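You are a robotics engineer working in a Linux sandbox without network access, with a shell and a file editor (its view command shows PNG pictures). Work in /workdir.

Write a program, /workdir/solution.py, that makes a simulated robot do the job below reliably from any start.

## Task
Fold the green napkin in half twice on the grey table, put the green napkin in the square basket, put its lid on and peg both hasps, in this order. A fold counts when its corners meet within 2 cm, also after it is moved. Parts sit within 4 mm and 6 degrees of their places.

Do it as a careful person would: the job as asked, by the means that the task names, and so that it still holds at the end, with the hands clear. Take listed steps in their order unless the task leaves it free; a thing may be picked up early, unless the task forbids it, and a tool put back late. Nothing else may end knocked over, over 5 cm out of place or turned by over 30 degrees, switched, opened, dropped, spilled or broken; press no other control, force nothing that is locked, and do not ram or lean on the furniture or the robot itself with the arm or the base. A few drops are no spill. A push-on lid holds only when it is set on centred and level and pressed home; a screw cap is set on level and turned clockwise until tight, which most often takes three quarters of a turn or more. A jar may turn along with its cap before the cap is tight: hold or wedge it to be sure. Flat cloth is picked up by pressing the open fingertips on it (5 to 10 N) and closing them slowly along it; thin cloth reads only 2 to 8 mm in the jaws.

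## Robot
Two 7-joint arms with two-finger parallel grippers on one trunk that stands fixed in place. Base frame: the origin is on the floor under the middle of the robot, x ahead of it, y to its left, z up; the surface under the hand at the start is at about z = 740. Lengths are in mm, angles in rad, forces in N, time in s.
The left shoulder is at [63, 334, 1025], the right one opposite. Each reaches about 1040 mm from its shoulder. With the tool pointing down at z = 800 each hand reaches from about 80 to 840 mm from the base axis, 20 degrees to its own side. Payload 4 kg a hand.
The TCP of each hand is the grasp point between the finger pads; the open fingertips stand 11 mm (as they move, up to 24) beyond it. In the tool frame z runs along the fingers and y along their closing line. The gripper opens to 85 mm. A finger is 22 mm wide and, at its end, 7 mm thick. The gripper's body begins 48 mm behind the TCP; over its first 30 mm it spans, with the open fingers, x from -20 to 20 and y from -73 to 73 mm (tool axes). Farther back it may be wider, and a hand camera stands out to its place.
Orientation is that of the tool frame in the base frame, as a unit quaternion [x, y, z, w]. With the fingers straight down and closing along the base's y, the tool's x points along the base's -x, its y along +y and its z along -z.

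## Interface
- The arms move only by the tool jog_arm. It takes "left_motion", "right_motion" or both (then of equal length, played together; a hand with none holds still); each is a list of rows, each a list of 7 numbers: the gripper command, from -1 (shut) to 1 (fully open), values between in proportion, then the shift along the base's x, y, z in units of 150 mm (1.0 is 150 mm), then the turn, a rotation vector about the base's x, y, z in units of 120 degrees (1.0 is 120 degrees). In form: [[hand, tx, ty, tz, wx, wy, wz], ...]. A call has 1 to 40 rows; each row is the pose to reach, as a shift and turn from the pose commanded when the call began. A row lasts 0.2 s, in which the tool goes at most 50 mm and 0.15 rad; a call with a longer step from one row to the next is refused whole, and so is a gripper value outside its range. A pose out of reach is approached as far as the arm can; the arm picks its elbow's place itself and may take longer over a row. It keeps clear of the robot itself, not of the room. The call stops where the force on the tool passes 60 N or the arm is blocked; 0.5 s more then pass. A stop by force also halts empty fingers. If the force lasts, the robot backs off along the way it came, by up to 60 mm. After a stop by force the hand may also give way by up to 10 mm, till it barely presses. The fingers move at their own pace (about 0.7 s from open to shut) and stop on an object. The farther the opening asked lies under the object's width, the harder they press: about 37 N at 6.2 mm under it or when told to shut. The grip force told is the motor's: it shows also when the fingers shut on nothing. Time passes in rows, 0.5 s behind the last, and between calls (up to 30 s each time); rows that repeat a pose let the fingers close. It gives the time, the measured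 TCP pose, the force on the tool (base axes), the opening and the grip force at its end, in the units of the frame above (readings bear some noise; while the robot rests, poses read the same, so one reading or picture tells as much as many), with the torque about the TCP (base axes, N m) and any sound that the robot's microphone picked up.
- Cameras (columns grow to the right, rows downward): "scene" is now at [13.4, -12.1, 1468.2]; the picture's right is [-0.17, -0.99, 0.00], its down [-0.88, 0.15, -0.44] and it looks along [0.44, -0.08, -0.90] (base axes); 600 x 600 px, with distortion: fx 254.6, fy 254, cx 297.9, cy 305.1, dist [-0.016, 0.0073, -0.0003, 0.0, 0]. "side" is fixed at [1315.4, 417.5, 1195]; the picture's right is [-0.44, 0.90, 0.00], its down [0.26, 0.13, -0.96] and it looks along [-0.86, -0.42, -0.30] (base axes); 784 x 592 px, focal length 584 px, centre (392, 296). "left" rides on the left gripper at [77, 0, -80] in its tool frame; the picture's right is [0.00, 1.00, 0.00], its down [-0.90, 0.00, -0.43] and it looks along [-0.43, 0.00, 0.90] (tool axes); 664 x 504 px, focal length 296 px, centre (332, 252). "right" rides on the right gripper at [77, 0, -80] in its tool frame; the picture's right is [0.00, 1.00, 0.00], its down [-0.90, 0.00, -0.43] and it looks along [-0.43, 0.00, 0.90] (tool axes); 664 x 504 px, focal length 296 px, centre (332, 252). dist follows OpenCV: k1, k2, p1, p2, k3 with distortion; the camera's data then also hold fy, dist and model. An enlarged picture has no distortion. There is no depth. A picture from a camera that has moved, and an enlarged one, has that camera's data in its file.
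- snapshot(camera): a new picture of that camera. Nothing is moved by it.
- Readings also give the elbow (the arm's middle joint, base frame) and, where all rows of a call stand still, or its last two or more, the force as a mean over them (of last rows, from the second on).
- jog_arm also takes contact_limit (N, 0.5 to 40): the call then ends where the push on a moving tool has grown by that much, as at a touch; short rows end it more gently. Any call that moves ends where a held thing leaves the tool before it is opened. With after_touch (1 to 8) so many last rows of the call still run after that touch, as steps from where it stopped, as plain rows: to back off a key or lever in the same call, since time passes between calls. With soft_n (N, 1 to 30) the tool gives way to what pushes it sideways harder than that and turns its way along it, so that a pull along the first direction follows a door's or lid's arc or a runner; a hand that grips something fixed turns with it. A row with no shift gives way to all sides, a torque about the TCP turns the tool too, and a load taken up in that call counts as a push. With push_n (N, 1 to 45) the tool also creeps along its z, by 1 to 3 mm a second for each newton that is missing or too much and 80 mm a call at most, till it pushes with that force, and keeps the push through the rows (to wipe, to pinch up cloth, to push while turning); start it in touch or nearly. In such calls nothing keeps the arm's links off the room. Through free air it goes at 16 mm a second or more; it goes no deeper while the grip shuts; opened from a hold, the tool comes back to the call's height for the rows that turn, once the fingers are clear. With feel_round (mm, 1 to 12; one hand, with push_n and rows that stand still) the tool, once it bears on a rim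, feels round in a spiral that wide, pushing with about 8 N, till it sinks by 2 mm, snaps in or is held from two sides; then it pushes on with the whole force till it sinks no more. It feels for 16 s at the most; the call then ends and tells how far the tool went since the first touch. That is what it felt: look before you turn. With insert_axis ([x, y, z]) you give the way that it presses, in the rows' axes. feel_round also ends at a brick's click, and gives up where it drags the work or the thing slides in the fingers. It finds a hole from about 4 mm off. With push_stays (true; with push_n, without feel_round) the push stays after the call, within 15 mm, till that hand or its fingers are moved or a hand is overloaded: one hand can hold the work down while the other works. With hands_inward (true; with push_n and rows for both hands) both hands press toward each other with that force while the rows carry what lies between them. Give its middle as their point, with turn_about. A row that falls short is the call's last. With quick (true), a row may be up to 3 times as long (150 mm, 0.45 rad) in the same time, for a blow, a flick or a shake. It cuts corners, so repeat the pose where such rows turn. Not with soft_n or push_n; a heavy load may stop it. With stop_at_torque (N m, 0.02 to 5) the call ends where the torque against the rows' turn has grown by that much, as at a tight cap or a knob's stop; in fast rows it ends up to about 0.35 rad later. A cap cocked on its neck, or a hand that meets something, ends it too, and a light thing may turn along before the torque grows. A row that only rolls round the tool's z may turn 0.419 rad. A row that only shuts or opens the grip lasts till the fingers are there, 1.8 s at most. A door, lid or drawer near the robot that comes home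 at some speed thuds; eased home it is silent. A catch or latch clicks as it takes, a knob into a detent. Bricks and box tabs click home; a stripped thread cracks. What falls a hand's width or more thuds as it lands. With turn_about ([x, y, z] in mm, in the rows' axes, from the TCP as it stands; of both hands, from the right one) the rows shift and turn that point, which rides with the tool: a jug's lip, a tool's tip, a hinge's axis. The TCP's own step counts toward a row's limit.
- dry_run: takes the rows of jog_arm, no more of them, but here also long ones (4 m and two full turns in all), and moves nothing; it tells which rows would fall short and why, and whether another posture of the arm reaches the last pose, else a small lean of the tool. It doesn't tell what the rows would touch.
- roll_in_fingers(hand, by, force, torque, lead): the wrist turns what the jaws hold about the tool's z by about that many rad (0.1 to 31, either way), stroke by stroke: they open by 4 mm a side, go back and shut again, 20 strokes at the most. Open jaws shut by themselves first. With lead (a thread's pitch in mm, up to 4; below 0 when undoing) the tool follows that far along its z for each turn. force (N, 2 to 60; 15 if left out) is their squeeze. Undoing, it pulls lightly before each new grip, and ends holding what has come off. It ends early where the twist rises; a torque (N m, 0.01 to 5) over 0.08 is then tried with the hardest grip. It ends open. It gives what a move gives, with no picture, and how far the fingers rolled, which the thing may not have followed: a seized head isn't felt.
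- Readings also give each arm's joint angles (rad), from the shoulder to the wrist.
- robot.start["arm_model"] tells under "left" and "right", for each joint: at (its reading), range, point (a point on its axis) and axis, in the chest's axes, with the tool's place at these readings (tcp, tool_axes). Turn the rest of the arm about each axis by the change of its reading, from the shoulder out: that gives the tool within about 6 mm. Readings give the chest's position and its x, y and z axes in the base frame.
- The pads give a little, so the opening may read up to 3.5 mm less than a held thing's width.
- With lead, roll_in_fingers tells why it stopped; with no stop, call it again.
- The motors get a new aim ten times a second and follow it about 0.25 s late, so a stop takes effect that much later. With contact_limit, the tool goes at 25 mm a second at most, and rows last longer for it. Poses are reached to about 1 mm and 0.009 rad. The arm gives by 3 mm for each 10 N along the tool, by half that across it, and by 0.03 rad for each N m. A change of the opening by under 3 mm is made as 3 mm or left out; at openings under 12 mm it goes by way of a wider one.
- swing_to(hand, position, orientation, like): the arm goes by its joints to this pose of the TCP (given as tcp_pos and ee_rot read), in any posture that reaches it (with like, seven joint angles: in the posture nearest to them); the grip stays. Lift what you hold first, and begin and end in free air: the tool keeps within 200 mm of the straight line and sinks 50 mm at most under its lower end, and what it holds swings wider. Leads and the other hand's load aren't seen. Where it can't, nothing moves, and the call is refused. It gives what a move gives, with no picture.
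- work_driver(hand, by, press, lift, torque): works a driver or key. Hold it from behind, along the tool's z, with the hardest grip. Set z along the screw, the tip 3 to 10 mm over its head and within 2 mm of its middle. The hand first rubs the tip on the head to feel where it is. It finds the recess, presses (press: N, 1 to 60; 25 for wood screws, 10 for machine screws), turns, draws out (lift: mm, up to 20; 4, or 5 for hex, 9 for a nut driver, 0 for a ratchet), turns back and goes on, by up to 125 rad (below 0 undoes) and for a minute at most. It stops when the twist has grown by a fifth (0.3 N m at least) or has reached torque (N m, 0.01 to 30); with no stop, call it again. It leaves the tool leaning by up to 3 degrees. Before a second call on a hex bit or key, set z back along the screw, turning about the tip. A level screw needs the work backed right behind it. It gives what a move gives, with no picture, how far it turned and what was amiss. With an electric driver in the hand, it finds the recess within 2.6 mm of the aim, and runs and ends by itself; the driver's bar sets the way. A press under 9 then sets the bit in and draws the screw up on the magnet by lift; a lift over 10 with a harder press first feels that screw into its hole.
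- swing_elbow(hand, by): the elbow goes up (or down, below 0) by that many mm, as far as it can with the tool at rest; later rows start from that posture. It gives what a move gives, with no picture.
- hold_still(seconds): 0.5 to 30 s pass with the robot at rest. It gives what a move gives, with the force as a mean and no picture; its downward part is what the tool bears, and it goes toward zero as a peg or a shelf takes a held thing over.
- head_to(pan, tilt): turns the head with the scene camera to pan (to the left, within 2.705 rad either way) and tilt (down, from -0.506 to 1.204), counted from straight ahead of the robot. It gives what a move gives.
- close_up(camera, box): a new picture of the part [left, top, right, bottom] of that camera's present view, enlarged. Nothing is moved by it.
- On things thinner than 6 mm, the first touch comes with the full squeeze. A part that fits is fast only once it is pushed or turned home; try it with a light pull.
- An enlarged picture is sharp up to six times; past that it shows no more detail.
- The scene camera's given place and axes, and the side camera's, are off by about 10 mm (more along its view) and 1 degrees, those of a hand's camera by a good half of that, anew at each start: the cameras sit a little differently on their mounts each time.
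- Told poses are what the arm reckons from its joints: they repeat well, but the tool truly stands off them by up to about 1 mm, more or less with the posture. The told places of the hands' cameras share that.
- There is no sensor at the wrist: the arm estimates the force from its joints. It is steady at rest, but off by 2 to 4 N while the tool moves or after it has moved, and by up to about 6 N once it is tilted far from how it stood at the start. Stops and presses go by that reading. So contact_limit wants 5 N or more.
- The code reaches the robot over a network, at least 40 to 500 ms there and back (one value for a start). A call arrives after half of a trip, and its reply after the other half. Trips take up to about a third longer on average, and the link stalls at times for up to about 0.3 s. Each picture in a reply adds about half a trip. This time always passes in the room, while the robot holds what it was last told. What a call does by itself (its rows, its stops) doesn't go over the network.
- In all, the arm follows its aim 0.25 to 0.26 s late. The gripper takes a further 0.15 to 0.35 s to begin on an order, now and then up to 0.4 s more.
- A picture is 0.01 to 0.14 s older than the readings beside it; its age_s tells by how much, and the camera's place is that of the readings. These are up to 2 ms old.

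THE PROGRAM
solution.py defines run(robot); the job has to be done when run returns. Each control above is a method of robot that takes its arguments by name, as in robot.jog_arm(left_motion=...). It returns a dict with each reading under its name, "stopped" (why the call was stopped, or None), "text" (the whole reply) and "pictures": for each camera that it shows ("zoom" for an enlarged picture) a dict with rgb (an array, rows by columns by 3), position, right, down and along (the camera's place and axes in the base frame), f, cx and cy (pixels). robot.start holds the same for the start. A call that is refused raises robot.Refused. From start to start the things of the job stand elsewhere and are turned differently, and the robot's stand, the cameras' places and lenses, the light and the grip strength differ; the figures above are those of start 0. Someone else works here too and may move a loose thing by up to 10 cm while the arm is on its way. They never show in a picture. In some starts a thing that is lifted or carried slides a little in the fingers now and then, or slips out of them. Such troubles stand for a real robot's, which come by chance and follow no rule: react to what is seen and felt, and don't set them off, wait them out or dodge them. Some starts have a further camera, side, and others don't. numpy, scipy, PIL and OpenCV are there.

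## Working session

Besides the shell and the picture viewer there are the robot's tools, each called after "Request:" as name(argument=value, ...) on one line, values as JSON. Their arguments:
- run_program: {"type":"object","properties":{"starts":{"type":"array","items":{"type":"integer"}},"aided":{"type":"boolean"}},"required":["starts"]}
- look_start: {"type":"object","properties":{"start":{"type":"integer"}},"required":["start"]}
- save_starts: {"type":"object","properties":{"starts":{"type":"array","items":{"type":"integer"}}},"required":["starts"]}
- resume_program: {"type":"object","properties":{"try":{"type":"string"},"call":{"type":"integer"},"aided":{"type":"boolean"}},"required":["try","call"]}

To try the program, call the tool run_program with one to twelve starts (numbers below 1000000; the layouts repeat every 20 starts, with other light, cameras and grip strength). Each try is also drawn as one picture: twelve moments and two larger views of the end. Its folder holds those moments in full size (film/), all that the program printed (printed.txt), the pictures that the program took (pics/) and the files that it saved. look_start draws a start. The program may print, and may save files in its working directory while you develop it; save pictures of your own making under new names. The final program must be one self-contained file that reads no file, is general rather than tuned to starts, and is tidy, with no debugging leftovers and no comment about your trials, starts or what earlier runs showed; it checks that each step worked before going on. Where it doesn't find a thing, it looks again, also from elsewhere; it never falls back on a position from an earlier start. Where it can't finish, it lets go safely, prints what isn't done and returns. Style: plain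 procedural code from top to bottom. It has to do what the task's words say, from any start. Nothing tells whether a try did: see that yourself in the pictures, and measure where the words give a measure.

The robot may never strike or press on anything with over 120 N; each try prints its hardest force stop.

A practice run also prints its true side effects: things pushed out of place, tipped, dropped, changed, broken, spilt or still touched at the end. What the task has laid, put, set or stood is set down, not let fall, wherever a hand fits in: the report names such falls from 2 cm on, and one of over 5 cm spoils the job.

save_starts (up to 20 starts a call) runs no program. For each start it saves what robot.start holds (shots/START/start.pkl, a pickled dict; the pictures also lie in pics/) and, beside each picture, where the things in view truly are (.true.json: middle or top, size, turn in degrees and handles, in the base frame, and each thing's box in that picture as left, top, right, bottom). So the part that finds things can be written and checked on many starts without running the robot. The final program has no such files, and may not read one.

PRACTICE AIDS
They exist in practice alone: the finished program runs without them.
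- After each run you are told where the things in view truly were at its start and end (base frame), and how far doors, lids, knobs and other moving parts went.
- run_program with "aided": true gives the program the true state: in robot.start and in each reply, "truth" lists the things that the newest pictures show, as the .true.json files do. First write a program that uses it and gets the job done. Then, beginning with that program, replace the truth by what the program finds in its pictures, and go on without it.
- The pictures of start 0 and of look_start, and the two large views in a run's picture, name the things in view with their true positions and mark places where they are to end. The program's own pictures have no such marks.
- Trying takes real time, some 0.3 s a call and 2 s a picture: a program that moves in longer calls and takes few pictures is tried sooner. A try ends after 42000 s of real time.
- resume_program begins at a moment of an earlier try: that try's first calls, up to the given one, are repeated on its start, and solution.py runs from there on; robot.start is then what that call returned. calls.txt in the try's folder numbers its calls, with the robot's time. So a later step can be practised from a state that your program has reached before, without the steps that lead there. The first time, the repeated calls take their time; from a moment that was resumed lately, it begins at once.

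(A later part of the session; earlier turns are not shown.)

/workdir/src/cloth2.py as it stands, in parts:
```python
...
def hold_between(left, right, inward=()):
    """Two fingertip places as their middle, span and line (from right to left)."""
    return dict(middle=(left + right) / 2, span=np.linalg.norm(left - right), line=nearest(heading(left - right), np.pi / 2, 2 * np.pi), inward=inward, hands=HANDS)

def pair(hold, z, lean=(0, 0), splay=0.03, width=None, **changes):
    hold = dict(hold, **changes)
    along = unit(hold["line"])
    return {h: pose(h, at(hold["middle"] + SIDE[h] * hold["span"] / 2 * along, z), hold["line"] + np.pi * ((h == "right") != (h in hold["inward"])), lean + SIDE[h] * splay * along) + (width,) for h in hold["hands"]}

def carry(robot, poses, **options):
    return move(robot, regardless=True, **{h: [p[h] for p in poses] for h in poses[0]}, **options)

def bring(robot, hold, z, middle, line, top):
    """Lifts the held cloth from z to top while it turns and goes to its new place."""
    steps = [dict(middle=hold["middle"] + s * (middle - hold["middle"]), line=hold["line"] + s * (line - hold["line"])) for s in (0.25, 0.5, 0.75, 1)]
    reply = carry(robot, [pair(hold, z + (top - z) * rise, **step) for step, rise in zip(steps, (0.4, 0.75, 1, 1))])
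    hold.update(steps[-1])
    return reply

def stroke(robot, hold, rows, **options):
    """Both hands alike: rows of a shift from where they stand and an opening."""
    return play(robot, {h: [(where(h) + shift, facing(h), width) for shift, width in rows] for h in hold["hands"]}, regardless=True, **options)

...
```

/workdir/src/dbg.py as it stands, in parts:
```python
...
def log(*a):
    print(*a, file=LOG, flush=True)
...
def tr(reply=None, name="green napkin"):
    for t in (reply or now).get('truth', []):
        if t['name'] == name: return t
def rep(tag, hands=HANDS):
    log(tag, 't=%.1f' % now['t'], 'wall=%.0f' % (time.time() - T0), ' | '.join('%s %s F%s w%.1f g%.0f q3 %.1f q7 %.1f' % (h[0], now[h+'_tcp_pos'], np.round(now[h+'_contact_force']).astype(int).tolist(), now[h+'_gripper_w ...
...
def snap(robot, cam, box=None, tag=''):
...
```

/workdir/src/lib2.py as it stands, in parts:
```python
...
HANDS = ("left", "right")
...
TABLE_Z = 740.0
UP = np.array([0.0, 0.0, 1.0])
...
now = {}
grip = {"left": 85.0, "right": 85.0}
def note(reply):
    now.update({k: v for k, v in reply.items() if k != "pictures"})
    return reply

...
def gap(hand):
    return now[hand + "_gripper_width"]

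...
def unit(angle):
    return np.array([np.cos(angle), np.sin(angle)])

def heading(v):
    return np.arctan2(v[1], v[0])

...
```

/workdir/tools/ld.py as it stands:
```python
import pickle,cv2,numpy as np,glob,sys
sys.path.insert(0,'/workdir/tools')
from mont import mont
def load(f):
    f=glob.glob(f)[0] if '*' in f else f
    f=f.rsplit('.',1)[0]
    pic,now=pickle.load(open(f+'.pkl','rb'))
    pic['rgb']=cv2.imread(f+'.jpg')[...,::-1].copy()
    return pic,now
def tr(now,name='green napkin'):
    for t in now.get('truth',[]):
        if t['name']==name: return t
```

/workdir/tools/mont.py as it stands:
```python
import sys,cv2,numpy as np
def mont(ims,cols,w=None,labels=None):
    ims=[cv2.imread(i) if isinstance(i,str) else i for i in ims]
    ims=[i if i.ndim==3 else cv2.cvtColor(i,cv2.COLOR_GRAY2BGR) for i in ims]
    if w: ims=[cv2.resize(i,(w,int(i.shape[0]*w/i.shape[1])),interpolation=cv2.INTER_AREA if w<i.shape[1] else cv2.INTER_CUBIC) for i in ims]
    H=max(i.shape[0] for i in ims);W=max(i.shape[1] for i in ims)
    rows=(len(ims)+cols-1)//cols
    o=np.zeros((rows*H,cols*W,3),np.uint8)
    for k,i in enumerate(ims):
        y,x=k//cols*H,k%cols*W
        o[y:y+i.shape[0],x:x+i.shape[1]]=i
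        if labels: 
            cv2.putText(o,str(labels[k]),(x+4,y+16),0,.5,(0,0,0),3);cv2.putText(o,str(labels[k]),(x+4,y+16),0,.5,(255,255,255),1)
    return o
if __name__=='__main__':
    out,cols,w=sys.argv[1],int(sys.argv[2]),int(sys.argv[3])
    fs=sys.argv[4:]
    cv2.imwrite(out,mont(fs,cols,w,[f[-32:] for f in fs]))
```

```bash
cd /workdir; for s in 0 6 9 19 16; do echo "=== $s"; grep -E "layout|^## (FOLD1|2shut|2half)|^(gathered|PINCH|2half|stopped)" runs/025_start$s/log.txt | grep -A7 FOLD1 | cut -c1-230; done; ls runs/025_start0 runs/025_start0/film | head -60; tail -32 runs/025_start0/calls.txt | cut -c1-200
```

```text
=== 0
## FOLD1 t=161 [[334, -11, 741], [331, -10, 743], [685, -13, 744], [688, -10, 744]] open 0.52 top 747.0 dist [4, 4, 351, 354, 354, 357]
gathered t=170.3 wall=1204 l [510.9, 137.5, 765.7] F[-1, -4, 9] w11.3 g1 q3 0.1 q7 -1.8 | r [512.5, 18.8, 765.9] F[2, 1, 10] w12.0 g2 q3 0.1 q7 -2.1
PINCH t=175.2 wall=1257 l [508.5, 144.3, 767.2] F[-1, -5, 1] w2.1 g37 q3 -0.1 q7 -1.6 | r [509.4, 11.5, 767.4] F[0, 0, 1] w2.1 g37 q3 0.0 q7 -1.9
## 2shut t=175 [[334, 5, 741], [348, -3, 742], [668, -1, 741], [681, 13, 749]] open 0.46 top 764.0 dist [16, 21, 320, 333, 334, 347]
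2half t=176.6 wall=1276 l [508.1, 140.8, 865.2] F[-2, -5, -1] w2.1 g37 q3 0.1 q7 -1.8 | r [509.2, 15.3, 864.2] F[0, 0, -1] w2.1 g37 q3 0.2 q7 -2.1
## 2half t=177 [[388, 6, 741], [401, -2, 742], [613, -15, 741], [628, 17, 749]] open 0.34 top 859.0 dist [15, 36, 212, 226, 228, 240]
gathered t=193.1 wall=1437 l [477.7, 49.5, 766.4] F[-2, -3, 11] w14.0 g2 q3 0.2 q7 -1.9 | r [473.9, -66.0, 765.8] F[-5, 0, 12] w12.9 g3 q3 0.2 q7 -1.9
PINCH t=200.9 wall=1572 l [478.3, 54.9, 768.5] F[0, -7, -1] w2.8 g16 q3 0.0 q7 -1.7 | r [472.7, -72.1, 768.6] F[1, 3, 0] w5.5 g27 q3 0.0 q7 -1.7
=== 6
## FOLD1 t=212 [[681, 1, 741], [326, -2, 741], [321, -3, 741], [669, -1, 742]] open 0.53 top 752.0 dist [5, 12, 343, 348, 355, 360]
gathered t=219.6 wall=1625 l [498.8, 146.6, 766.0] F[-1, 0, 10] w14.0 g2 q3 0.3 q7 -1.7 | r [503.8, 27.2, 765.8] F[0, 1, 8] w14.0 g1 q3 0.1 q7 -2.1
PINCH t=227.6 wall=1724 l [498.4, 152.3, 768.2] F[-1, -1, 0] w2.0 g43 q3 0.1 q7 -1.4 | r [500.7, 22.6, 768.4] F[-2, 1, 0] w6.8 g5 q3 0.0 q7 -1.9
## 2shut t=228 [[660, -5, 741], [344, 2, 741], [342, 2, 741], [650, 0, 743]] open 0.44 top 764.0 dist [2, 11, 306, 308, 316, 318]
2half t=229.5 wall=1749 l [497.0, 149.0, 864.1] F[1, 0, -2] w1.6 g41 q3 0.3 q7 -1.7 | r [500.4, 25.8, 863.9] F[0, 1, 1] w2.0 g43 q3 0.2 q7 -2.1
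## 2half t=230 [[615, 14, 741], [407, 4, 741], [397, -7, 741], [610, 20, 742]] open 0.33 top 855.0 dist [8, 15, 204, 208, 215, 219]
gathered t=247.6 wall=1923 l [481.1, 94.0, 766.3] F[-4, -2, 10] w14.4 g5 q3 0.2 q7 -1.8 | r [479.5, -62.4, 765.0] F[-3, 1, 12] w14.0 g3 q3 0.2 q7 -1.9
PINCH t=255.7 wall=2059 l [481.5, 100.3, 768.4] F[-2, 0, 0] w3.6 g9 q3 0.1 q7 -1.5 | r [478.0, -67.9, 768.2] F[0, 2, 1] w2.3 g43 q3 0.0 q7 -1.7
=== 9
## FOLD1 t=258 [[699, 41, 741], [348, 19, 741], [320, 18, 743], [674, 1, 741]] open 0.53 top 756.0 dist [28, 47, 326, 352, 354, 380]
gathered t=266.4 wall=1725 l [508.3, 161.4, 765.9] F[1, -1, 8] w14.0 g2 q3 0.1 q7 -1.8 | r [509.3, 39.2, 766.1] F[0, 1, 9] w14.0 g2 q3 0.1 q7 -2.1
PINCH t=276.2 wall=1833 l [507.7, 166.3, 768.9] F[0, -3, 2] w5.0 g4 q3 -0.1 q7 -1.6 | r [507.8, 33.4, 768.9] F[1, 0, 2] w2.2 g13 q3 0.0 q7 -1.9
## 2shut t=276 [[685, 61, 741], [361, 27, 741], [335, 28, 742], [650, 10, 741]] open 0.46 top 767.0 dist [26, 62, 289, 316, 326, 352]
2half t=278.4 wall=1860 l [506.6, 163.0, 864.6] F[1, -2, 1] w2.2 g26 q3 0.1 q7 -1.8 | r [508.6, 36.6, 865.4] F[2, 0, 2] w2.2 g12 q3 0.2 q7 -2.1
## 2half t=278 [[626, 100, 741], [402, 34, 741], [388, 27, 744], [595, 18, 741]] open 0.33 top 857.0 dist [16, 88, 194, 207, 234, 249]
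gathered t=297.8 wall=2070 l [471.4, 94.9, 765.2] F[-2, -1, 12] w16.6 g6 q3 0.2 q7 -1.8 | r [476.9, -60.7, 765.4] F[-3, -1, 12] w15.1 g4 q3 0.2 q7 -1.8
PINCH t=313.8 wall=2259 l [472.0, 101.9, 767.8] F[1, 0, 2] w2.2 g26 q3 0.0 q7 -1.6 | r [476.3, -66.5, 769.1] F[0, 0, 2] w6.5 g8 q3 0.1 q7 -1.6
=== 19
## FOLD1 t=184 [[329, -129, 741], [335, -134, 743], [686, -129, 741], [679, -125, 741]] open 0.52 top 752.0 dist [8, 8, 344, 350, 351, 357]
gathered t=194.0 wall=1398 l [510.6, 20.4, 766.4] F[-1, -2, 9] w12.8 g3 q3 0.2 q7 -2.0 | r [509.1, -100.5, 766.3] F[-1, 0, 10] w14.4 g4 q3 0.0 q7 -2.0
PINCH t=202.7 wall=1524 l [510.1, 25.1, 769.5] F[1, -3, 0] w2.4 g25 q3 0.0 q7 -1.8 | r [507.3, -106.6, 770.0] F[0, 2, 0] w11.6 g25 q3 -0.1 q7 -1.8
## 2shut t=203 [[349, -118, 741], [362, -121, 743], [659, -122, 742], [660, -118, 741]] open 0.42 top 769.0 dist [4, 13, 297, 298, 310, 311]
2half t=204.6 wall=1551 l [509.1, 22.1, 864.3] F[0, -2, -1] w2.4 g25 q3 0.2 q7 -2.0 | r [508.3, -102.5, 864.8] F[0, 0, -1] w11.6 g25 q3 0.0 q7 -2.0
## 2half t=205 [[400, -123, 741], [427, -141, 741], [610, -114, 741], [609, -107, 741]] open 0.3 top 863.0 dist [7, 32, 185, 185, 210, 210]
gathered t=223.3 wall=1732 l [467.9, 8.5, 766.7] F[-2, 0, 13] w13.2 g4 q3 0.2 q7 -2.0 | r [474.5, -91.9, 765.1] F[-4, 1, 10] w15.6 g3 q3 0.1 q7 -1.9
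PINCH t=228.7 wall=1818 l [468.9, 15.8, 769.4] F[1, -2, 4] w4.0 g24 q3 0.1 q7 -1.8 | r [475.1, -96.9, 768.8] F[0, 0, 1] w3.6 g25 q3 -0.1 q7 -1.7
=== 16
## FOLD1 t=217 [[679, 100, 745], [668, 102, 741], [316, 123, 741], [333, 103, 741]] open 0.51 top 758.0 dist [12, 26, 335, 346, 353, 364]
gathered t=224.8 wall=1594 l [500.4, 247.3, 766.2] F[-4, 1, 10] w12.3 g2 q3 -0.1 q7 -1.8 | r [496.8, 130.8, 766.3] F[-4, 2, 9] w11.2 g4 q3 0.2 q7 -2.3
PINCH t=239.3 wall=1757 l [500.7, 251.8, 769.0] F[0, -1, 1] w1.5 g36 q3 -0.3 q7 -1.6 | r [496.5, 124.3, 769.1] F[1, 1, 1] w2.9 g36 q3 0.1 q7 -2.1
## 2shut t=239 [[655, 95, 744], [653, 101, 741], [338, 118, 741], [363, 95, 741]] open 0.45 top 765.0 dist [7, 34, 290, 292, 315, 318]
2half t=241.3 wall=1786 l [500.4, 248.2, 863.6] F[-2, 0, -2] w1.5 g36 q3 -0.2 q7 -1.8 | r [496.8, 128.4, 864.5] F[-1, 0, -1] w2.9 g36 q3 0.2 q7 -2.3
## 2half t=241 [[598, 90, 741], [597, 96, 741], [394, 113, 741], [420, 92, 741]] open 0.32 top 862.0 dist [6, 33, 177, 178, 204, 205]
gathered t=260.1 wall=1989 l [480.2, 117.5, 766.9] F[-4, 0, 12] w12.1 g4 q3 -0.0 q7 -1.9 | r [471.6, 3.0, 766.6] F[-4, 1, 13] w13.2 g3 q3 0.3 q7 -2.0
PINCH t=267.9 wall=2131 l [480.2, 122.4, 768.6] F[-1, -2, 3] w4.8 g36 q3 -0.2 q7 -1.7 | r [471.5, -4.0, 768.3] F[0, 1, 2] w3.3 g36 q3 0.1 q7 -1.9
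runs/025_start0:
calls.txt
film
film.png
log.txt
p01_left_cal.jpg
p01_left_cal.pkl
p02_right_cal.jpg
p02_right_cal.pkl
p03_left_cal.jpg
p03_left_cal.pkl
p04_right_cal.jpg
p04_right_cal.pkl
p05_left_cal.jpg
p05_left_cal.pkl
p06_right_cal.jpg
p06_right_cal.pkl
p07_left_cal.jpg
p07_left_cal.pkl
p08_right_cal.jpg
p08_right_cal.pkl
p09_left_.jpg
p09_left_.pkl
p10_left_knob.jpg
p10_left_knob.pkl
p11_left_.jpg
p11_left_.pkl
p12_right_.jpg
p12_right_.pkl
p13_left_top.jpg
p13_left_top.pkl
p14_right_top.jpg
p14_right_top.pkl
p15_left_top.jpg
p15_left_top.pkl
p16_right_top.jpg
p16_right_top.pkl
p17_left_top.jpg
p17_left_top.pkl
p18_right_top.jpg
p18_right_top.pkl
p19_left_top.jpg
p19_left_top.pkl
p20_right_top.jpg
p20_right_top.pkl
p21_left_1shut.jpg
p21_left_1shut.pkl
p22_left_1half.jpg
p22_left_1half.pkl
p23_left_1hang.jpg
p23_left_1hang.pkl
p24_left_1laid.jpg
p24_left_1laid.pkl
p25_left_fold1.jpg
p25_left_fold1.pkl
p26_right_fold1.jpg
p26_right_fold1.pkl
p27_right_2shut.jpg
p27_right_2shut.pkl
p28_right_2half.jpg
80 164.6 s jog_arm
81 170.3 s jog_arm
82 172.3 s jog_arm
83 174.0 s jog_arm
84 175.2 s jog_arm
85 175.2 s snapshot
86 176.6 s jog_arm
87 176.7 s snapshot
88 178.9 s jog_arm
89 179.0 s snapshot
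90 182.0 s jog_arm
91 182.1 s snapshot
92 185.3 s jog_arm
93 187.0 s jog_arm
94 187.0 s snapshot
95 187.2 s snapshot
96 189.4 s jog_arm
97 193.1 s jog_arm
98 194.3 s jog_arm
99 195.3 s jog_arm
100 200.9 s jog_arm
101 200.9 s snapshot
102 202.9 s jog_arm
103 202.9 s snapshot
104 205.2 s jog_arm
105 206.1 s jog_arm
106 206.2 s snapshot
107 208.8 s jog_arm
108 208.8 s snapshot
109 211.5 s jog_arm
110 214.8 s jog_arm
111 214.9 s snapshot
```

```bash
cd /workdir; ls runs/025_start3 | grep -E "jpg" | tail -14; python3 - <<'E'
import cv2,glob,sys
sys.path.insert(0,'tools')
from mont import mont
fs=[glob.glob('runs/025_start%s/p*_%s.jpg'%(s,t))[0] for s,t in ((3,'right_fold1'),(3,'right_2half'),(3,'right_fold2'),(12,'right_2half'),(12,'right_2hang'),(12,'right_end'))]
cv2.imwrite('v/a.png',mont(fs,3,664,[f[5:] for f in fs]))
E
```

```text
p22_left_1laid.jpg
p23_left_fold1.jpg
p24_right_fold1.jpg
p25_right_2shut.jpg
p26_right_2half.jpg
p27_right_2hang.jpg
p28_right_2laid.jpg
p29_left_fold2.jpg
p30_right_fold2.jpg
p31_right_Tshut.jpg
p32_right_Thang.jpg
p33_right_Tover.jpg
p34_right_Tlaid.jpg
p35_right_end.jpg
```

View /workdir/v/a.png

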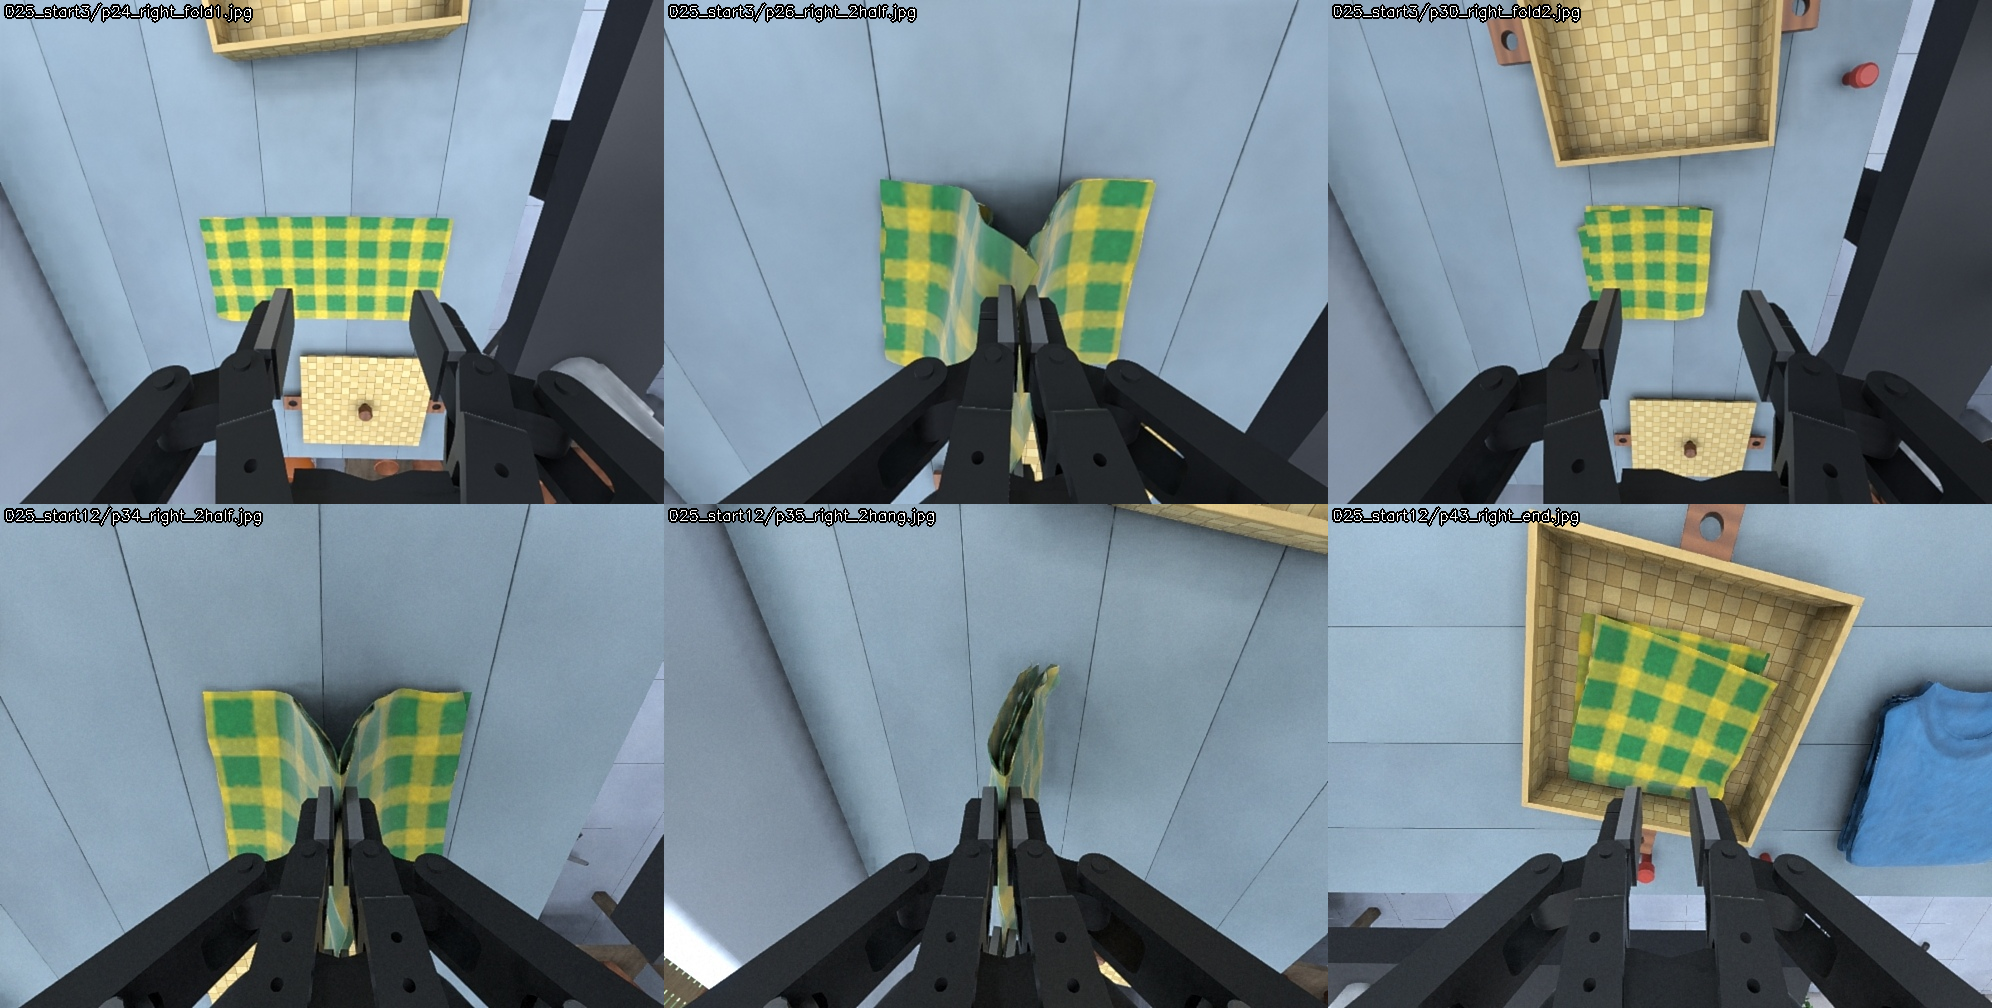

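```bash
cd /workdir; for s in 1 6 9 10 12 13 16; do echo "=== $s"; grep -E "^(MISFIT|EARS|HOLD|span|SHORT)|^## 1shut" runs/025_start$s/log.txt | sed -e '/1shut/,$d' | sed -e "s/HOLD.*'span': \([0-9]*\).*'line': \([0-9.]*\).*} /HOLD \1 \2 /" | cut -c1-150; done; cat tools/sv.py | head -50
```

```text
=== 1
MISFIT [-124. -177. -170. -135.] stray 61.9 ears [38.  6. -0. 85.] area 0.252 [[737.0, 110.0], [655.0, -51.0], [476.0, 6.0], [532.0, 222.0]]
HOLD 168 1.55 1.0
span 265
MISFIT [-55. -20. -39.  -8.] stray 20.8 ears [16.  0.  3. 19.] area 0.808 [[744.0, 231.0], [676.0, -100.0], [364.0, -35.0], [450.0, 305.0]]
HOLD 291 1.33 -1.0
span 303
MISFIT [-12. -11. -18.  -2.] stray 3.6 ears [15.  2.  3.  4.] area 0.939 [[683.0, 266.0], [686.0, -81.0], [346.0, -84.0], [337.0, 272.0]]
EARS [14, 1, 2, 1]
MISFIT [-31. -21.   0.   1.] stray 4.9 ears [1. 6. 3. 4.] area 0.925 [[671.0, 265.0], [702.0, -70.0], [344.0, -82.0], [344.0, 277.0]]
HOLD 322 3.16 -1.0
span 325
MISFIT [  0.  -4. -40. -22.] stray 4.1 ears [ 6. 14.  6.  3.] area 0.904 [[685.0, 237.0], [646.0, -115.0], [330.0, -84.0], [327.0, 252.0]]
HOLD 321  -1.0
span 323
MISFIT [-16. -11.  -9.  -3.] stray 2.4 ears [14.  3.  1.  9.] area 0.943 [[679.0, 247.0], [686.0, -100.0], [337.0, -102.0], [337.0, 253.0]]
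EARS [11, 0, 0, 4]
MISFIT [-21. -21.  -2.   1.] stray 3.7 ears [9. 3. 1. 7.] area 0.936 [[684.0, 247.0], [697.0, -90.0], [341.0, -98.0], [347.0, 261.0]]
=== 6
MISFIT [-107. -157.  -69. -145.] stray 81.6 ears [ 10.  55. 102.  19.] area 0.321 [[585.0, 57.0], [626.0, -139.0], [349.0, -222.0], [343.0, -9.0]]
HOLD 179 1.28 1.0
span 236
MISFIT [  54.    8.   35. -234.] stray 100.9 ears [32. 34. -1. -3.] area 0.582 [[738.0, 179.0], [688.0, -184.0], [404.0, 89.0], [384.0, -34.0]]
HOLD 293 2.76 -1.0
span 326
MISFIT [-166.   -4.  -17.   16.] stray 35.3 ears [20. 17. 31. -2.] area 0.732 [[518.0, 261.0], [611.0, -81.0], [281.0, -163.0], [334.0, 207.0]]
HOLD 282 1.83 1.0
span 287
MISFIT [-12.  -5. -13. -10.] stray 4.1 ears [ 4. 10.  7. 10.] area 0.942 [[690.0, 217.0], [684.0, -136.0], [339.0, -138.0], [343.0, 210.0]]
EARS [3, 20, 4, 8]
MISFIT [ -7. -16. -29.  -2.] stray 2.6 ears [ 5.  2.  8. 12.] area 0.918 [[706.0, 200.0], [682.0, -141.0], [354.0, -154.0], [355.0, 203.0]]
HOLD 319 0.0 -1.0
span 325
MISFIT [-8. -9. -6. -5.] stray 1.5 ears [7. 7. 1. 3.] area 0.959 [[650.0, 199.0], [656.0, -150.0], [303.0, -147.0], [300.0, 206.0]]
EARS [7, 3, 0, 2]
=== 9
MISFIT [-114. -125. -142. -109.] stray 89.6 ears [ 35.  13.  25. 113.] area 0.305 [[742.0, 57.0], [624.0, -144.0], [443.0, -27.0], [545.0, 200.0]]
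HOLD 189 1.28 1.0
span 250
MISFIT [-19. -18. -62. -29.] stray 46.2 ears [12.  2. 41.  6.] area 0.731 [[661.0, 217.0], [679.0, -123.0], [383.0, -137.0], [323.0, 186.0]]
HOLD 307 0.08 -1.0
span 308
MISFIT [-20.  -7. -10.  -7.] stray 2.2 ears [-1.  1.  0. 16.] area 0.938 [[673.0, 245.0], [678.0, -105.0], [330.0, -107.0], [335.0, 243.0]]
EARS [2, 3, 1, 16]
MISFIT [-15.  -5. -11. -14.] stray 2.9 ears [ 1.  1.  2. 10.] area 0.938 [[659.0, 257.0], [673.0, -96.0], [327.0, -106.0], [316.0, 238.0]]
EARS [1, 2, -1, 14]
MISFIT [-20.  -6.  -4. -14.] stray 3.3 ears [-0.  2.  3. 11.] area 0.938 [[645.0, 264.0], [668.0, -86.0], [315.0, -101.0], [307.0, 243.0]]
EARS [1, 2, 0, 9]
MISFIT [-17.  -7.  -4. -21.] stray 3.5 ears [ 1.  2.  3. 12.] area 0.928 [[644.0, 268.0], [661.0, -83.0], [307.0, -92.0], [304.0, 246.0]]
HOLD 321 3.16 -1.0
span 320
MISFIT [-13.  -8. -14.  -4.] stray 3.3 ears [2. 2. 7. 2.] area 0.942 [[679.0, 226.0], [685.0, -124.0], [341.0, -124.0], [334.0, 230.0]]
EARS [1, 1, 2, -1]
=== 10
MISFIT [-154. -131. -145. -169.] stray 48.8 ears [44. 11.  6. 72.] area 0.273 [[718.0, 128.0], [680.0, -96.0], [471.0, -53.0], [514.0, 131.0]]
HOLD 187 1.66 1.0
span 248
MISFIT [ -26.   -1.   17. -143.] stray 15.2 ears [19. 33. 18.  4.] area 0.726 [[691.0, 179.0], [724.0, -177.0], [373.0, -45.0], [359.0, 170.0]]
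HOLD 295 0.0 -1.0
span 307
MISFIT [-15.   0.  -8. -31.] stray 8.6 ears [ 9.  3.  4. 12.] area 0.910 [[659.0, 243.0], [678.0, -115.0], [329.0, -137.0], [321.0, 189.0]]
HOLD 321 1.63 1.0
span 331
MISFIT [-15.  -2. -12. -13.] stray 2.3 ears [ 6.  4.  4. 21.] area 0.938 [[681.0, 208.0], [681.0, -148.0], [335.0, -148.0], [338.0, 197.0]]
EARS [1, 4, 1, 19]
MISFIT [-22.   0.  -1. -30.] stray 9.5 ears [7. 3. 6. 3.] area 0.918 [[673.0, 218.0], [676.0, -141.0], [319.0, -138.0], [338.0, 190.0]]
HOLD 324 3.14 -1.0
span 328
MISFIT [-19.  -7. -36.  -3.] stray 2.0 ears [18.  4.  3.  3.] area 0.907 [[659.0, 211.0], [675.0, -140.0], [353.0, -153.0], [320.0, 200.0]]
HOLD 293 3.18 -1.0
span 300
MISFIT [-27.  -2. -16. -28.] stray 14.3 ears [ 4. 19. 16. 17.] area 0.875 [[682.0, 218.0], [679.0, -138.0], [337.0, -135.0], [351.0, 195.0]]
=== 12
MISFIT [-112. -144. -148. -126.] stray 105.6 ears [ 29.  19.   2. 124.] area 0.251 [[720.0, 143.0], [596.0, -30.0], [444.0, 115.0], [551.0, 321.0]]
HOLD 181 1.32 1.0
span 222
MISFIT [ -39.  -65.   -9. -155.] stray 33.3 ears [-4. 39. -0. 28.] area 0.583 [[713.0, 280.0], [720.0, -13.0], [385.0, 83.0], [395.0, 286.0]]
HOLD 278 2.95 -1.0
span 311
MISFIT [-156.    5.  -10.    7.] stray 47.7 ears [ 6. 22. 22. -0.] area 0.786 [[655.0, 350.0], [705.0, -9.0], [359.0, -38.0], [457.0, 313.0]]
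HOLD 310 1.72 1.0
span 317
MISFIT [-12.  -3.  -5.  -2.] stray 2.0 ears [ 3. 15.  2. -1.] area 0.967 [[675.0, 316.0], [693.0, -38.0], [340.0, -54.0], [329.0, 302.0]]
EARS [4, 19, 0, 3]
MISFIT [ -8. -11. -10.  -1.] stray 2.0 ears [ 4. 15.  4.  1.] area 0.953 [[689.0, 306.0], [705.0, -40.0], [359.0, -68.0], [340.0, 288.0]]
EARS [3, 10, 1, 1]
MISFIT [ -7. -15. -12.  -1.] stray 4.9 ears [ 4. 17.  5.  1.] area 0.948 [[702.0, 293.0], [710.0, -51.0], [365.0, -75.0], [351.0, 282.0]]
EARS [3, 17, 0, 1]
MISFIT [ -8. -12. -12.  -2.] stray 5.6 ears [ 4. 18.  4.  1.] area 0.948 [[704.0, 296.0], [724.0, -49.0], [380.0, -83.0], [355.0, 273.0]]
EARS [4, 16, 0, 1]
=== 13
MISFIT [-139. -164. -125. -130.] stray 76.7 ears [22. 10. 19. 83.] area 0.294 [[710.0, 48.0], [619.0, -123.0], [421.0, 0.0], [545.0, 191.0]]
HOLD 183 1.45 1.0
span 286
MISFIT [-47. -45. -12. -61.] stray 53.1 ears [61. -1.  3. 21.] area 0.710 [[751.0, 177.0], [703.0, -132.0], [366.0, -51.0], [446.0, 235.0]]
HOLD 315 2.91 -1.0
span 331
MISFIT [ -8. -13. -12.  -3.] stray 3.0 ears [ 3. 15.  4.  2.] area 0.950 [[678.0, 238.0], [683.0, -107.0], [337.0, -122.0], [328.0, 232.0]]
EARS [1, 17, 3, 2]
MISFIT [ -5. -25. -19.   4.] stray 6.1 ears [3. 7. 4. 2.] area 0.936 [[687.0, 224.0], [687.0, -109.0], [349.0, -137.0], [334.0, 225.0]]
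HOLD 322  -1.0
span 326
MISFIT [-12.  -6. -13.  -3.] stray 2.2 ears [ 7.  2. -1.  7.] area 0.952 [[683.0, 234.0], [687.0, -117.0], [342.0, -117.0], [337.0, 237.0]]
EARS [7, 3, 1, 3]
=== 16
MISFIT [-156. -176. -134. -148.] stray 40.0 ears [31. 15. 15. 60.] area 0.260 [[683.0, 142.0], [622.0, -30.0], [413.0, 52.0], [507.0, 239.0]]
HOLD 156 1.63 1.0
span 218
MISFIT [-78. -73. -74. -56.] stray 42.1 ears [-2.  2. 30. 13.] area 0.559 [[693.0, 256.0], [682.0, -29.0], [399.0, -15.0], [414.0, 287.0]]
HOLD 241 1.49 -1.0
span 257
MISFIT [-35. -12.  -8. -49.] stray 9.9 ears [26.  1.  5. 16.] area 0.839 [[618.0, 352.0], [645.0, 7.0], [295.0, -12.0], [300.0, 297.0]]
HOLD 318 3.18 -1.0
span 325
MISFIT [-11.  -9. -21.  -8.] stray 3.7 ears [ 5. 21.  4.  0.] area 0.927 [[653.0, 273.0], [599.0, -72.0], [264.0, -36.0], [308.0, 311.0]]
EARS [2, 19, 0, -1]
SHORT right [6.95 0.  ] [586. -46. 769.] [0.555, 0.956, 0.122, 1.236, -0.119, 0.96, -1.332]
MISFIT [-11.  -8. -20.  -8.] stray 3.6 ears [ 5. 22.  4. -0.] area 0.927 [[653.0, 273.0], [600.0, -72.0], [264.0, -36.0], [308.0, 311.0]]
EARS [2, 19, 0, -1]
SHORT right [1.114e+01 1.000e-02] [585. -46. 765.] [0.583, 0.958, 0.148, 1.236, -0.112, 0.958, -1.347]
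MISFIT [ -8.  -5. -25.  -9.] stray 3.1 ears [ 6. 26.  3.  1.] area 0.926 [[655.0, 267.0], [594.0, -81.0], [264.0, -35.0], [308.0, 311.0]]
EARS [2, 23, 0, 0]
SHORT right [1.066e+01 1.000e-02] [574. -53. 765.] [0.599, 0.932, 0.168, 1.299, -0.12, 0.922, -1.363]
MISFIT [ -8.  -5. -25.  -9.] stray 3.3 ears [ 6. 24.  3.  1.] area 0.926 [[658.0, 253.0], [582.0, -92.0], [255.0, -33.0], [313.0, 312.0]]
EARS [1, 17, -1, 0]
"""stitched survey views: sv.py out run tagregex cols width starts..."""
import sys,glob,re,os
sys.path.insert(0,'/workdir/tools')
from ld import *
exec(open('/workdir/src/lib1.py').read())
def errors(d):
    E={}
    for h,v in re.findall(r'CAL (\w+) \[([^\]]*)\]',open(d+'/log.txt').read()): E[h]=np.array(v.replace(',',' ').split(),float)
    return E
def stitched(fl,fr,E,half=250,x=470):
    (pl,nl),(pr,nr)=load(fl),load(fr)
    c=np.array([x,(nl['left_tcp_pos'][1]+nl['right_tcp_pos'][1])/2])
    a,b=top_view(corrected(pl,E['left']),c,half),top_view(corrected(pr,E['right']),c,half)
    v=np.concatenate([b[:,:half],a[:,half:]],1)[::-1,::-1,::-1].copy()
    t=tr(nl) or tr(nr)
    if t:
        for i,p in enumerate(t['own_corners']):
            q=(int(half-(p[1]-c[1])),int(half-(p[0]-c[0])))
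            cv2.circle(v,q,4,(0,0,255),-1); cv2.putText(v,str(i),(q[0]+5,q[1]),0,.7,(255,0,255),2)
    return v
if __name__=='__main__':
    out,run,tag,cols,w=sys.argv[1:6]; cols=int(cols); ims=[];labs=[]
    for s in sys.argv[6:]:
        d=f'/workdir/runs/{run}_start{s}'; E=errors(d)
        fs=sorted(glob.glob(d+'/p*.jpg'),key=lambda f:int(re.search(r'/p(\d+)_',f)[1]))
        row=[(f,fs[i+1]) for i,f in enumerate(fs[:-1]) if re.search(r'_left_(%s)\.jpg'%tag,f)]
        for f,g in row: ims.append(stitched(f,g,E)); labs.append(s+' '+os.path.basename(f)[:-4].replace('_left',''))
        if os.environ.get('ROWS'):
            while len(ims)%cols: ims.append(ims[0]*0); labs.append('')
    cv2.imwrite(out,mont(ims,cols,int(w),labs))
```

```bash
cd /workdir; cat src/exp8.py | head -40; cat tools/mk8.sh; grep -E "CAL" runs/025_start{0,3,8,13}/log.txt runs/007_start0/log.txt; grep -n "FOLD1" -B3 runs/025_start3/log.txt | cut -c1-150; grep -E " 13[3-7]\.[0-9] s" runs/025_start3/calls.txt; ls runs | tr '\n' ' ' | cut -c1-2000
```

```text
def corners_log(tag):
    t = tr()
    c = np.array(t['own_corners']); d = np.linalg.norm(c[:, None] - c, axis=2)
    log('##', tag, c.astype(int).tolist(), 'open', t['lies_open'], 'top', t['top_z'], 'dist', np.sort(d[np.triu_indices(4, 1)]).round().astype(int).tolist())
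def reach_at(W): return TIP - 57.15 + np.sqrt(57.15 ** 2 - (W / 2 - 5) ** 2)
def pair(middle, span, z, line, lean=(0, 0), splay=0.03):
    poses = {}
    for h in HANDS:
        rot = tool(line + np.pi * (h == "right"), lean + SIDE[h] * splay * unit(line))
        poses[h] = at(middle + SIDE[h] * span / 2 * unit(line), z) - TIP * rot.apply(UP), rot
    return poses
def see(robot, tag):
    rep(tag); snap(robot, 'left', tag=tag); corners_log(tag)
def gather(robot, middle, span, line, W, plough, floor, splay, shut):
    carry(robot, [{h: p + (W,) for h, p in pair(middle, span, z, line).items()} for z in (810, floor - TIP + reach_at(W) + 4)])
    ws = [W] * 5 + list(np.linspace(W, 14, int((W - 14) / 7) + 1)[1:])
    play(robot, {h: [(where(h) + at(plough, 0) * (W - w) / 2, facing(h), w) for w in ws] for h in HANDS}, push_n=9); rep('PINCH')
    middle = middle + np.array(plough) * (W - 14) / 2
    play(robot, {h: [(where(h) + 10 * UP, facing(h), 18)] for h in HANDS}); see(robot, 'gather')
    carry(robot, [pair(middle, span, TABLE_Z + 6, line, splay=splay)])
    play(robot, {h: [(where(h), facing(h), shut)] for h in HANDS}); see(robot, 'shut')
    return middle
def release(robot, line):
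    move(robot, speed=100, **{h: [(None, None, 20), (None,), (where(h) - 45 * facing(h).apply(UP),), (where(h) - 45 * facing(h).apply(UP) + 40 * UP, tool(line + (h == 'right') * np.pi))] for h in HANDS})
def run(robot):
    note(robot.start)
    grip.update(left=50, right=50)
    W, inset, splay, shut, lean, W2, off2 = PARAMS
    log(PARAMS)
    c = P(466.6, 21.7); yaw = -0.0307
    move(robot, left=[(at(c + (90, 130), 950), tool(0))], right=[(at(c + (-90, -130), 950), tool(0.8))])
    span = 178 - inset - 22; middle = c + (22 - inset) / 2 * unit(yaw)
    gather(robot, middle, span, yaw, W, (0, 0), TABLE_Z, splay, shut)
    end, way, line = P(440, 160), P(0, 1), 0
    carry(robot, [pair(middle, span, 930, yaw), pair(end - 290 * way, span + 1, 925, line)]); see(robot, 'hang')
    carry(robot, [pair(end - back * way, span, z, line, lean * s * way) for back, z, s in ((265, 878, 0), (190, 868, 0.2), (100, 825, 0.6), (0, 753, 1))], speed=200); see(robot, 'laid')
    release(robot, line); see(robot, 'free'); log(tr()['corners'])
    edge = max(p[1] for p in tr()['corners'])
    middle = gather(robot, P(end[0], edge - off2), span, line, W2, -way, TABLE_Z + 4, splay, shut)
    carry(robot, [pair(middle - 60 * way, span, 910, line), pair(end - 175 * way, span, 910, line)]); see(robot, 'hang2')
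mk () { ( cat src/lib1.py src/dbg.py src/cloth.py; echo "PARAMS = $1"; cat src/exp8.py ) > solution.py; }
runs/025_start0/log.txt:CAL left [-4.785e+00  4.590e+00 -1.170e+01  3.000e-03 -6.000e-03 -9.000e-03] 456 553
runs/025_start0/log.txt:CAL right [-1.911e+00  9.410e-01  6.498e+00  7.000e-03 -7.000e-03  3.000e-03] 532 661
runs/025_start3/log.txt:CAL left [-2.508e+00  8.750e-01  2.577e+00 -5.000e-03  2.000e-03  1.900e-02] 343 413
runs/025_start3/log.txt:CAL right [-8.225e+00  4.051e+00 -2.004e+00  9.000e-03 -7.000e-03 -1.200e-02] 493 624
runs/025_start8/log.txt:CAL left [-4.4900e+00  6.8870e+00  1.9732e+01  1.3000e-02 -4.0000e-03  9.0000e-03] 331 396
runs/025_start8/log.txt:CAL right [-3.328 -1.73   2.212 -0.004 -0.006  0.004] 418 545
runs/025_start13/log.txt:CAL left [ 5.100e-01 -2.145e+00 -4.681e+00 -3.000e-03 -0.000e+00  4.000e-03] 316 359
runs/025_start13/log.txt:CAL right [-1.792e+00 -4.846e+00  7.743e+00 -3.000e-03  7.000e-03 -5.000e-03] 392 507
runs/007_start0/log.txt:CAL left [-5.069e+00  5.094e+00 -1.160e+01  4.000e-03 -5.000e-03 -1.000e-02] 470 554
runs/007_start0/log.txt:CAL right [-1.332e+00  7.550e-01  6.836e+00  7.000e-03 -9.000e-03  3.000e-03] 506 657
60-## 1laid t=130 [[325, 38, 741], [324, 36, 742], [679, 40, 741], [677, 38, 741]] open 0.49 top 766.0 dist [2, 3, 352, 353, 354, 355]
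61-    p23_left_fold1 [[325, 38, 741], [324, 36, 742], [679, 40, 741], [677, 38, 741]] 0.51 750.0
62-    p24_right_fold1 [[325, 38, 741], [324, 36, 742], [679, 40, 741], [677, 38, 741]] 0.51 750.0
63:## FOLD1 t=136 [[325, 38, 741], [324, 36, 742], [679, 40, 741], [677, 38, 741]] open 0.51 top 750.0 dist [2, 3, 352, 353, 354, 355]
66 133.4 s jog_arm
67 136.5 s jog_arm
68 136.6 s snapshot
69 136.7 s snapshot
002_start0 003_start0 003_start3 003_start9 004_start0 004_start1 004_start10 004_start11 004_start2 004_start3 004_start4 004_start5 004_start6 004_start7 004_start8 004_start9 005_start0 005_start1 005_start10 005_start11 005_start13 005_start15 005_start3 005_start4 005_start6 005_start7 005_start8 005_start9 006_start0 006_start11 006_start12 006_start14 006_start15 006_start16 006_start17 006_start19 006_start2 006_start4 006_start5 006_start7 007_start0 007_start1 007_start10 007_start12 007_start13 007_start16 007_start19 007_start3 007_start4 007_start6 007_start8 007_start9 008_start0 009_start0 010_start0 011_start0 012_start0 013_start0 014_start0 015_start0 016_start0 017_start0 018_start0 019_start0 020_start0 021_start0 022_start0 022_start1 022_start10 022_start12 022_start13 022_start16 022_start19 022_start3 022_start4 022_start6 022_start8 022_start9 024_start13 024_start26 024_start29 024_start33 024_start46 024_start49 024_start6 024_start66 024_start69 024_start86 024_start89 024_start9 025_start0 025_start1 025_start10 025_start12 025_start13 025_start16 025_start19 025_start3 025_start4 025_start6 025_start8 025_start9 
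```

```bash
cd /workdir; cat > src/exp13.py <<'E'
import os
def C():
    return np.array(tr()['own_corners'])
def see(robot, tag, cam='right', hands=HANDS):
    snap(robot, cam, tag=tag)
    log('##', tag, 't=%.0f' % now['t'], ' '.join('%.1f/%.0f' % (gap(h), now[h + '_grasp_force']) for h in hands), C().round().astype(int).tolist() if tr() else None, tr() and tr()['top_z'])
def gather(robot, hold, W, push, direct, step=7, to=14):
    shorter = 57.15 - np.sqrt(57.15 ** 2 - (W / 2 - 5) ** 2)
    carry(robot, [pair(hold, 800, width=W), pair(hold, TABLE_Z + 4 - shorter, width=W)])
    widths = np.r_[[W] * 4, np.linspace(W, to, int((W - to) / step) + 1)]
    stroke(robot, hold, [(0 * UP, w) for w in widths], push_n=push); rep('gathered')
def squeeze(robot, hold, push, direct):
    if direct:
        stroke(robot, hold, [(0 * UP, 0)] * 4, push_n=direct)
    else:
        stroke(robot, hold, [((5 + 0.33 * push) * UP, 17)])
        stroke(robot, hold, [(0 * UP, 0)])
    rep('PINCH')
def strip_hold(insets):
    c = C()[:, :2]; c = c[np.argsort(c[:, 0])]
    a, b = c[:2].mean(0), c[2:].mean(0)
    across = unit(heading(b - a) + np.pi / 2)
    return hold_between((a + b) / 2 + (176 - insets[0]) * across, (a + b) / 2 + insets[1] * across)
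def trial(robot, n, W, push, direct, step, insets):
    log('TRIAL', n, W, push, direct, step, insets)
    see(robot, '%dbefore' % n)
    hold = strip_hold(insets)
    gather(robot, hold, W, push, direct, step); see(robot, '%dgath' % n)
    squeeze(robot, hold, push, direct)
    carry(robot, [pair(hold, 770), pair(hold, 840)]); see(robot, '%dhalf' % n)
    return hold
def run(robot):
    note(robot.start); grip.update(left=50, right=50)
    log('pid', os.getpid(), time.time(), os.getcwd(), os.path.exists('/workdir/src'))
    hold = trial(robot, 0, 52, 22, 0, 7, (24, 26))
    bring(robot, hold, 840, hold['middle'], np.pi / 2, 930); see(robot, 'hang')
    log('end', time.time())
E
cat src/lib2.py src/dbg.py src/cloth2.py src/exp13.py > solution.py; grep -E " 20[4-6]\.[0-9] s" runs/025_start13/calls.txt;  grep -E " 14[4-6]\.[0-9] s" runs/025_start8/calls.txt
```

```text
91 205.1 s jog_arm
92 205.3 s snapshot
93 205.6 s snapshot
68 145.1 s jog_arm
69 145.4 s snapshot
70 145.8 s snapshot
```

Request:
resume_program(try="025_start3", call=69, aided=true)

```text
start 3: the program ran to its end; ended at 177 s after 10 calls; force stops 0; side effects: picnic napkin is still touched; picture: runs/026_start3/film.png
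truly, at the start (base frame, mm): green napkin middle [521.0, 63.0, 760.0], its own corners [[479.0, 77.0, 741.0], [425.0, 8.0, 741.0], [584.0, -25.0, 741.0], [581.0, 173.0, 741.0]], 32% lying open; grey table top [585.0, -90.0, 740.0], turned -90.0 degrees; square basket top [500.0, -276.0, 745.0], turned -84.0 degrees; plaited basket middle [500.0, -276.0, 770.0], turned -84.0 degrees; plaited lid middle [429.0, 355.0, 759.0], turned -77.0 degrees; basket peg middle [278.0, -239.0, 760.0], turned -99.0 degrees; basket peg middle [301.0, -356.0, 760.0], turned -96.0 degrees; folded blue t-shirt middle [431.0, -555.0, 771.0], turned -89.0 degrees; folded blue t-shirt middle [430.0, -563.0, 750.0], turned -91.0 degrees; small yellow t-shirt middle [793.0, -581.0, 772.0], its own corners (two of the hem, then the upper outer ends) [[714.0, -585.0, 741.0], [786.0, -577.0, 741.0], [842.0, -679.0, 741.0], [738.0, -504.0, 741.0]], the middle of its top edge [877.0, -603.0, 745.0], 20% lying open
truly, at the end (base frame, mm): green napkin middle [496.0, 92.0, 843.0], its own corners [[469.0, 2.0, 783.0], [453.0, -2.0, 799.0], [494.0, 8.0, 803.0], [524.0, 24.0, 781.0]], 11% lying open; grey table top [585.0, -90.0, 740.0], turned -90.0 degrees; square basket top [500.0, -276.0, 745.0], turned -84.0 degrees; plaited basket middle [500.0, -276.0, 770.0], turned -84.0 degrees; plaited lid middle [429.0, 402.0, 759.0], turned -91.0 degrees; basket peg middle [278.0, -239.0, 760.0], turned -99.0 degrees; basket peg middle [301.0, -356.0, 760.0], turned -96.0 degrees
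```

Request:
resume_program(try="025_start8", call=70, aided=true)

```text
start 8: the program ran to its end; ended at 165 s after 10 calls; force stops 0; side effects: picnic napkin is still touched; picture: runs/027_start8/film.png
truly, at the start (base frame, mm): green napkin middle [423.0, 21.0, 760.0], its own corners [[402.0, 35.0, 741.0], [327.0, -40.0, 741.0], [480.0, -101.0, 741.0], [542.0, 140.0, 741.0]], 34% lying open; grey table top [585.0, -140.0, 740.0], turned -90.0 degrees; square basket top [498.0, -323.0, 745.0], turned -98.0 degrees; plaited basket middle [498.0, -323.0, 770.0], turned -98.0 degrees; plaited lid middle [414.0, 309.0, 759.0], turned 168.0 degrees; basket peg middle [292.0, -280.0, 760.0], turned -106.0 degrees; basket peg middle [281.0, -406.0, 760.0], turned -83.0 degrees; folded blue t-shirt middle [431.0, -605.0, 771.0], turned -89.0 degrees; folded blue t-shirt middle [430.0, -613.0, 750.0], turned -91.0 degrees
truly, at the end (base frame, mm): green napkin middle [503.0, 77.0, 854.0], its own corners [[516.0, -2.0, 770.0], [509.0, 5.0, 768.0], [490.0, -9.0, 768.0], [482.0, -4.0, 773.0]], 7% lying open; grey table top [585.0, -140.0, 740.0], turned -90.0 degrees; square basket top [498.0, -323.0, 745.0], turned -98.0 degrees; plaited basket middle [498.0, -323.0, 770.0], turned -98.0 degrees; plaited lid middle [420.0, 358.0, 759.0], turned 90.0 degrees; basket peg middle [292.0, -280.0, 760.0], turned -106.0 degrees; basket peg middle [281.0, -406.0, 760.0], turned -83.0 degrees
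```

```bash
cd /workdir; cat runs/02[67]_*/log.txt | grep -v "^    p" | cut -c1-220
```

```text
pid 6721 1798450417.109308 /workdir/runs/026_start3 True
TRIAL 0 52 22 0 7 (24, 26)
## 0before t=137 50.0/0 50.0/0 [[325, 38, 741], [324, 36, 742], [679, 40, 741], [677, 38, 741]] 750.0
gathered t=166.3 wall=1362 l [505.9, 187.7, 725.8] F[0, -1, 22] w88.1 g6 q3 0.0 q7 -1.8 | r [504.6, 69.3, 765.7] F[-1, 1, 22] w10.7 g6 q3 0.2 q7 -2.1
## 0gath t=166 88.1/6 10.7/6 [[349, 51, 741], [347, 51, 742], [662, 49, 741], [661, 48, 741]] 767.0
PINCH t=173.5 wall=1475 l [502.2, 188.0, 729.6] F[-1, -3, 7] w79.2 g5 q3 0.0 q7 -1.8 | r [501.9, 66.3, 765.8] F[2, 1, 4] w5.2 g4 q3 0.2 q7 -2.1
stopped stopped in row 4 (left hand): the held thing left the tool; the commanded pose is now the measured one
## 0half t=175 0.0/27 2.2/36 [[374, 16, 741], [372, 16, 742], [635, 28, 741], [641, 37, 743]] 821.0
## hang t=177 0.0/28 2.2/36 [[468, 2, 783], [452, -2, 799], [492, 9, 803], [523, 24, 781]] 949.0
end 1798450998.3961604
pid 6742 1798452155.678903 /workdir/runs/027_start8 True
TRIAL 0 52 22 0 7 (24, 26)
## 0before t=146 50.0/0 50.0/0 [[679, -6, 748], [677, -3, 741], [323, -6, 741], [325, -8, 746]] 751.0
gathered t=153.2 wall=973 l [502.2, 144.1, 765.9] F[-2, 2, 22] w14.0 g2 q3 -0.0 q7 -1.9 | r [505.0, 23.9, 765.7] F[-1, -1, 23] w12.4 g7 q3 0.1 q7 -2.1
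## 0gath t=153 14.0/2 12.4/7 [[661, -3, 747], [661, 1, 741], [351, -8, 741], [353, -8, 746]] 762.0
PINCH t=160.7 wall=1131 l [499.5, 145.8, 766.7] F[0, 1, 4] w2.0 g38 q3 -0.0 q7 -2.0 | r [501.7, 20.6, 765.8] F[1, -1, 5] w4.4 g11 q3 0.1 q7 -2.1
## 0half t=162 2.0/38 4.0/11 [[600, -9, 747], [600, -5, 741], [405, -10, 741], [408, -9, 746]] 858.0
## hang t=164 2.0/38 4.0/11 [[521, -1, 771], [512, 6, 769], [491, -9, 768], [483, -4, 773]] 948.0
end 1798452452.9632182
```

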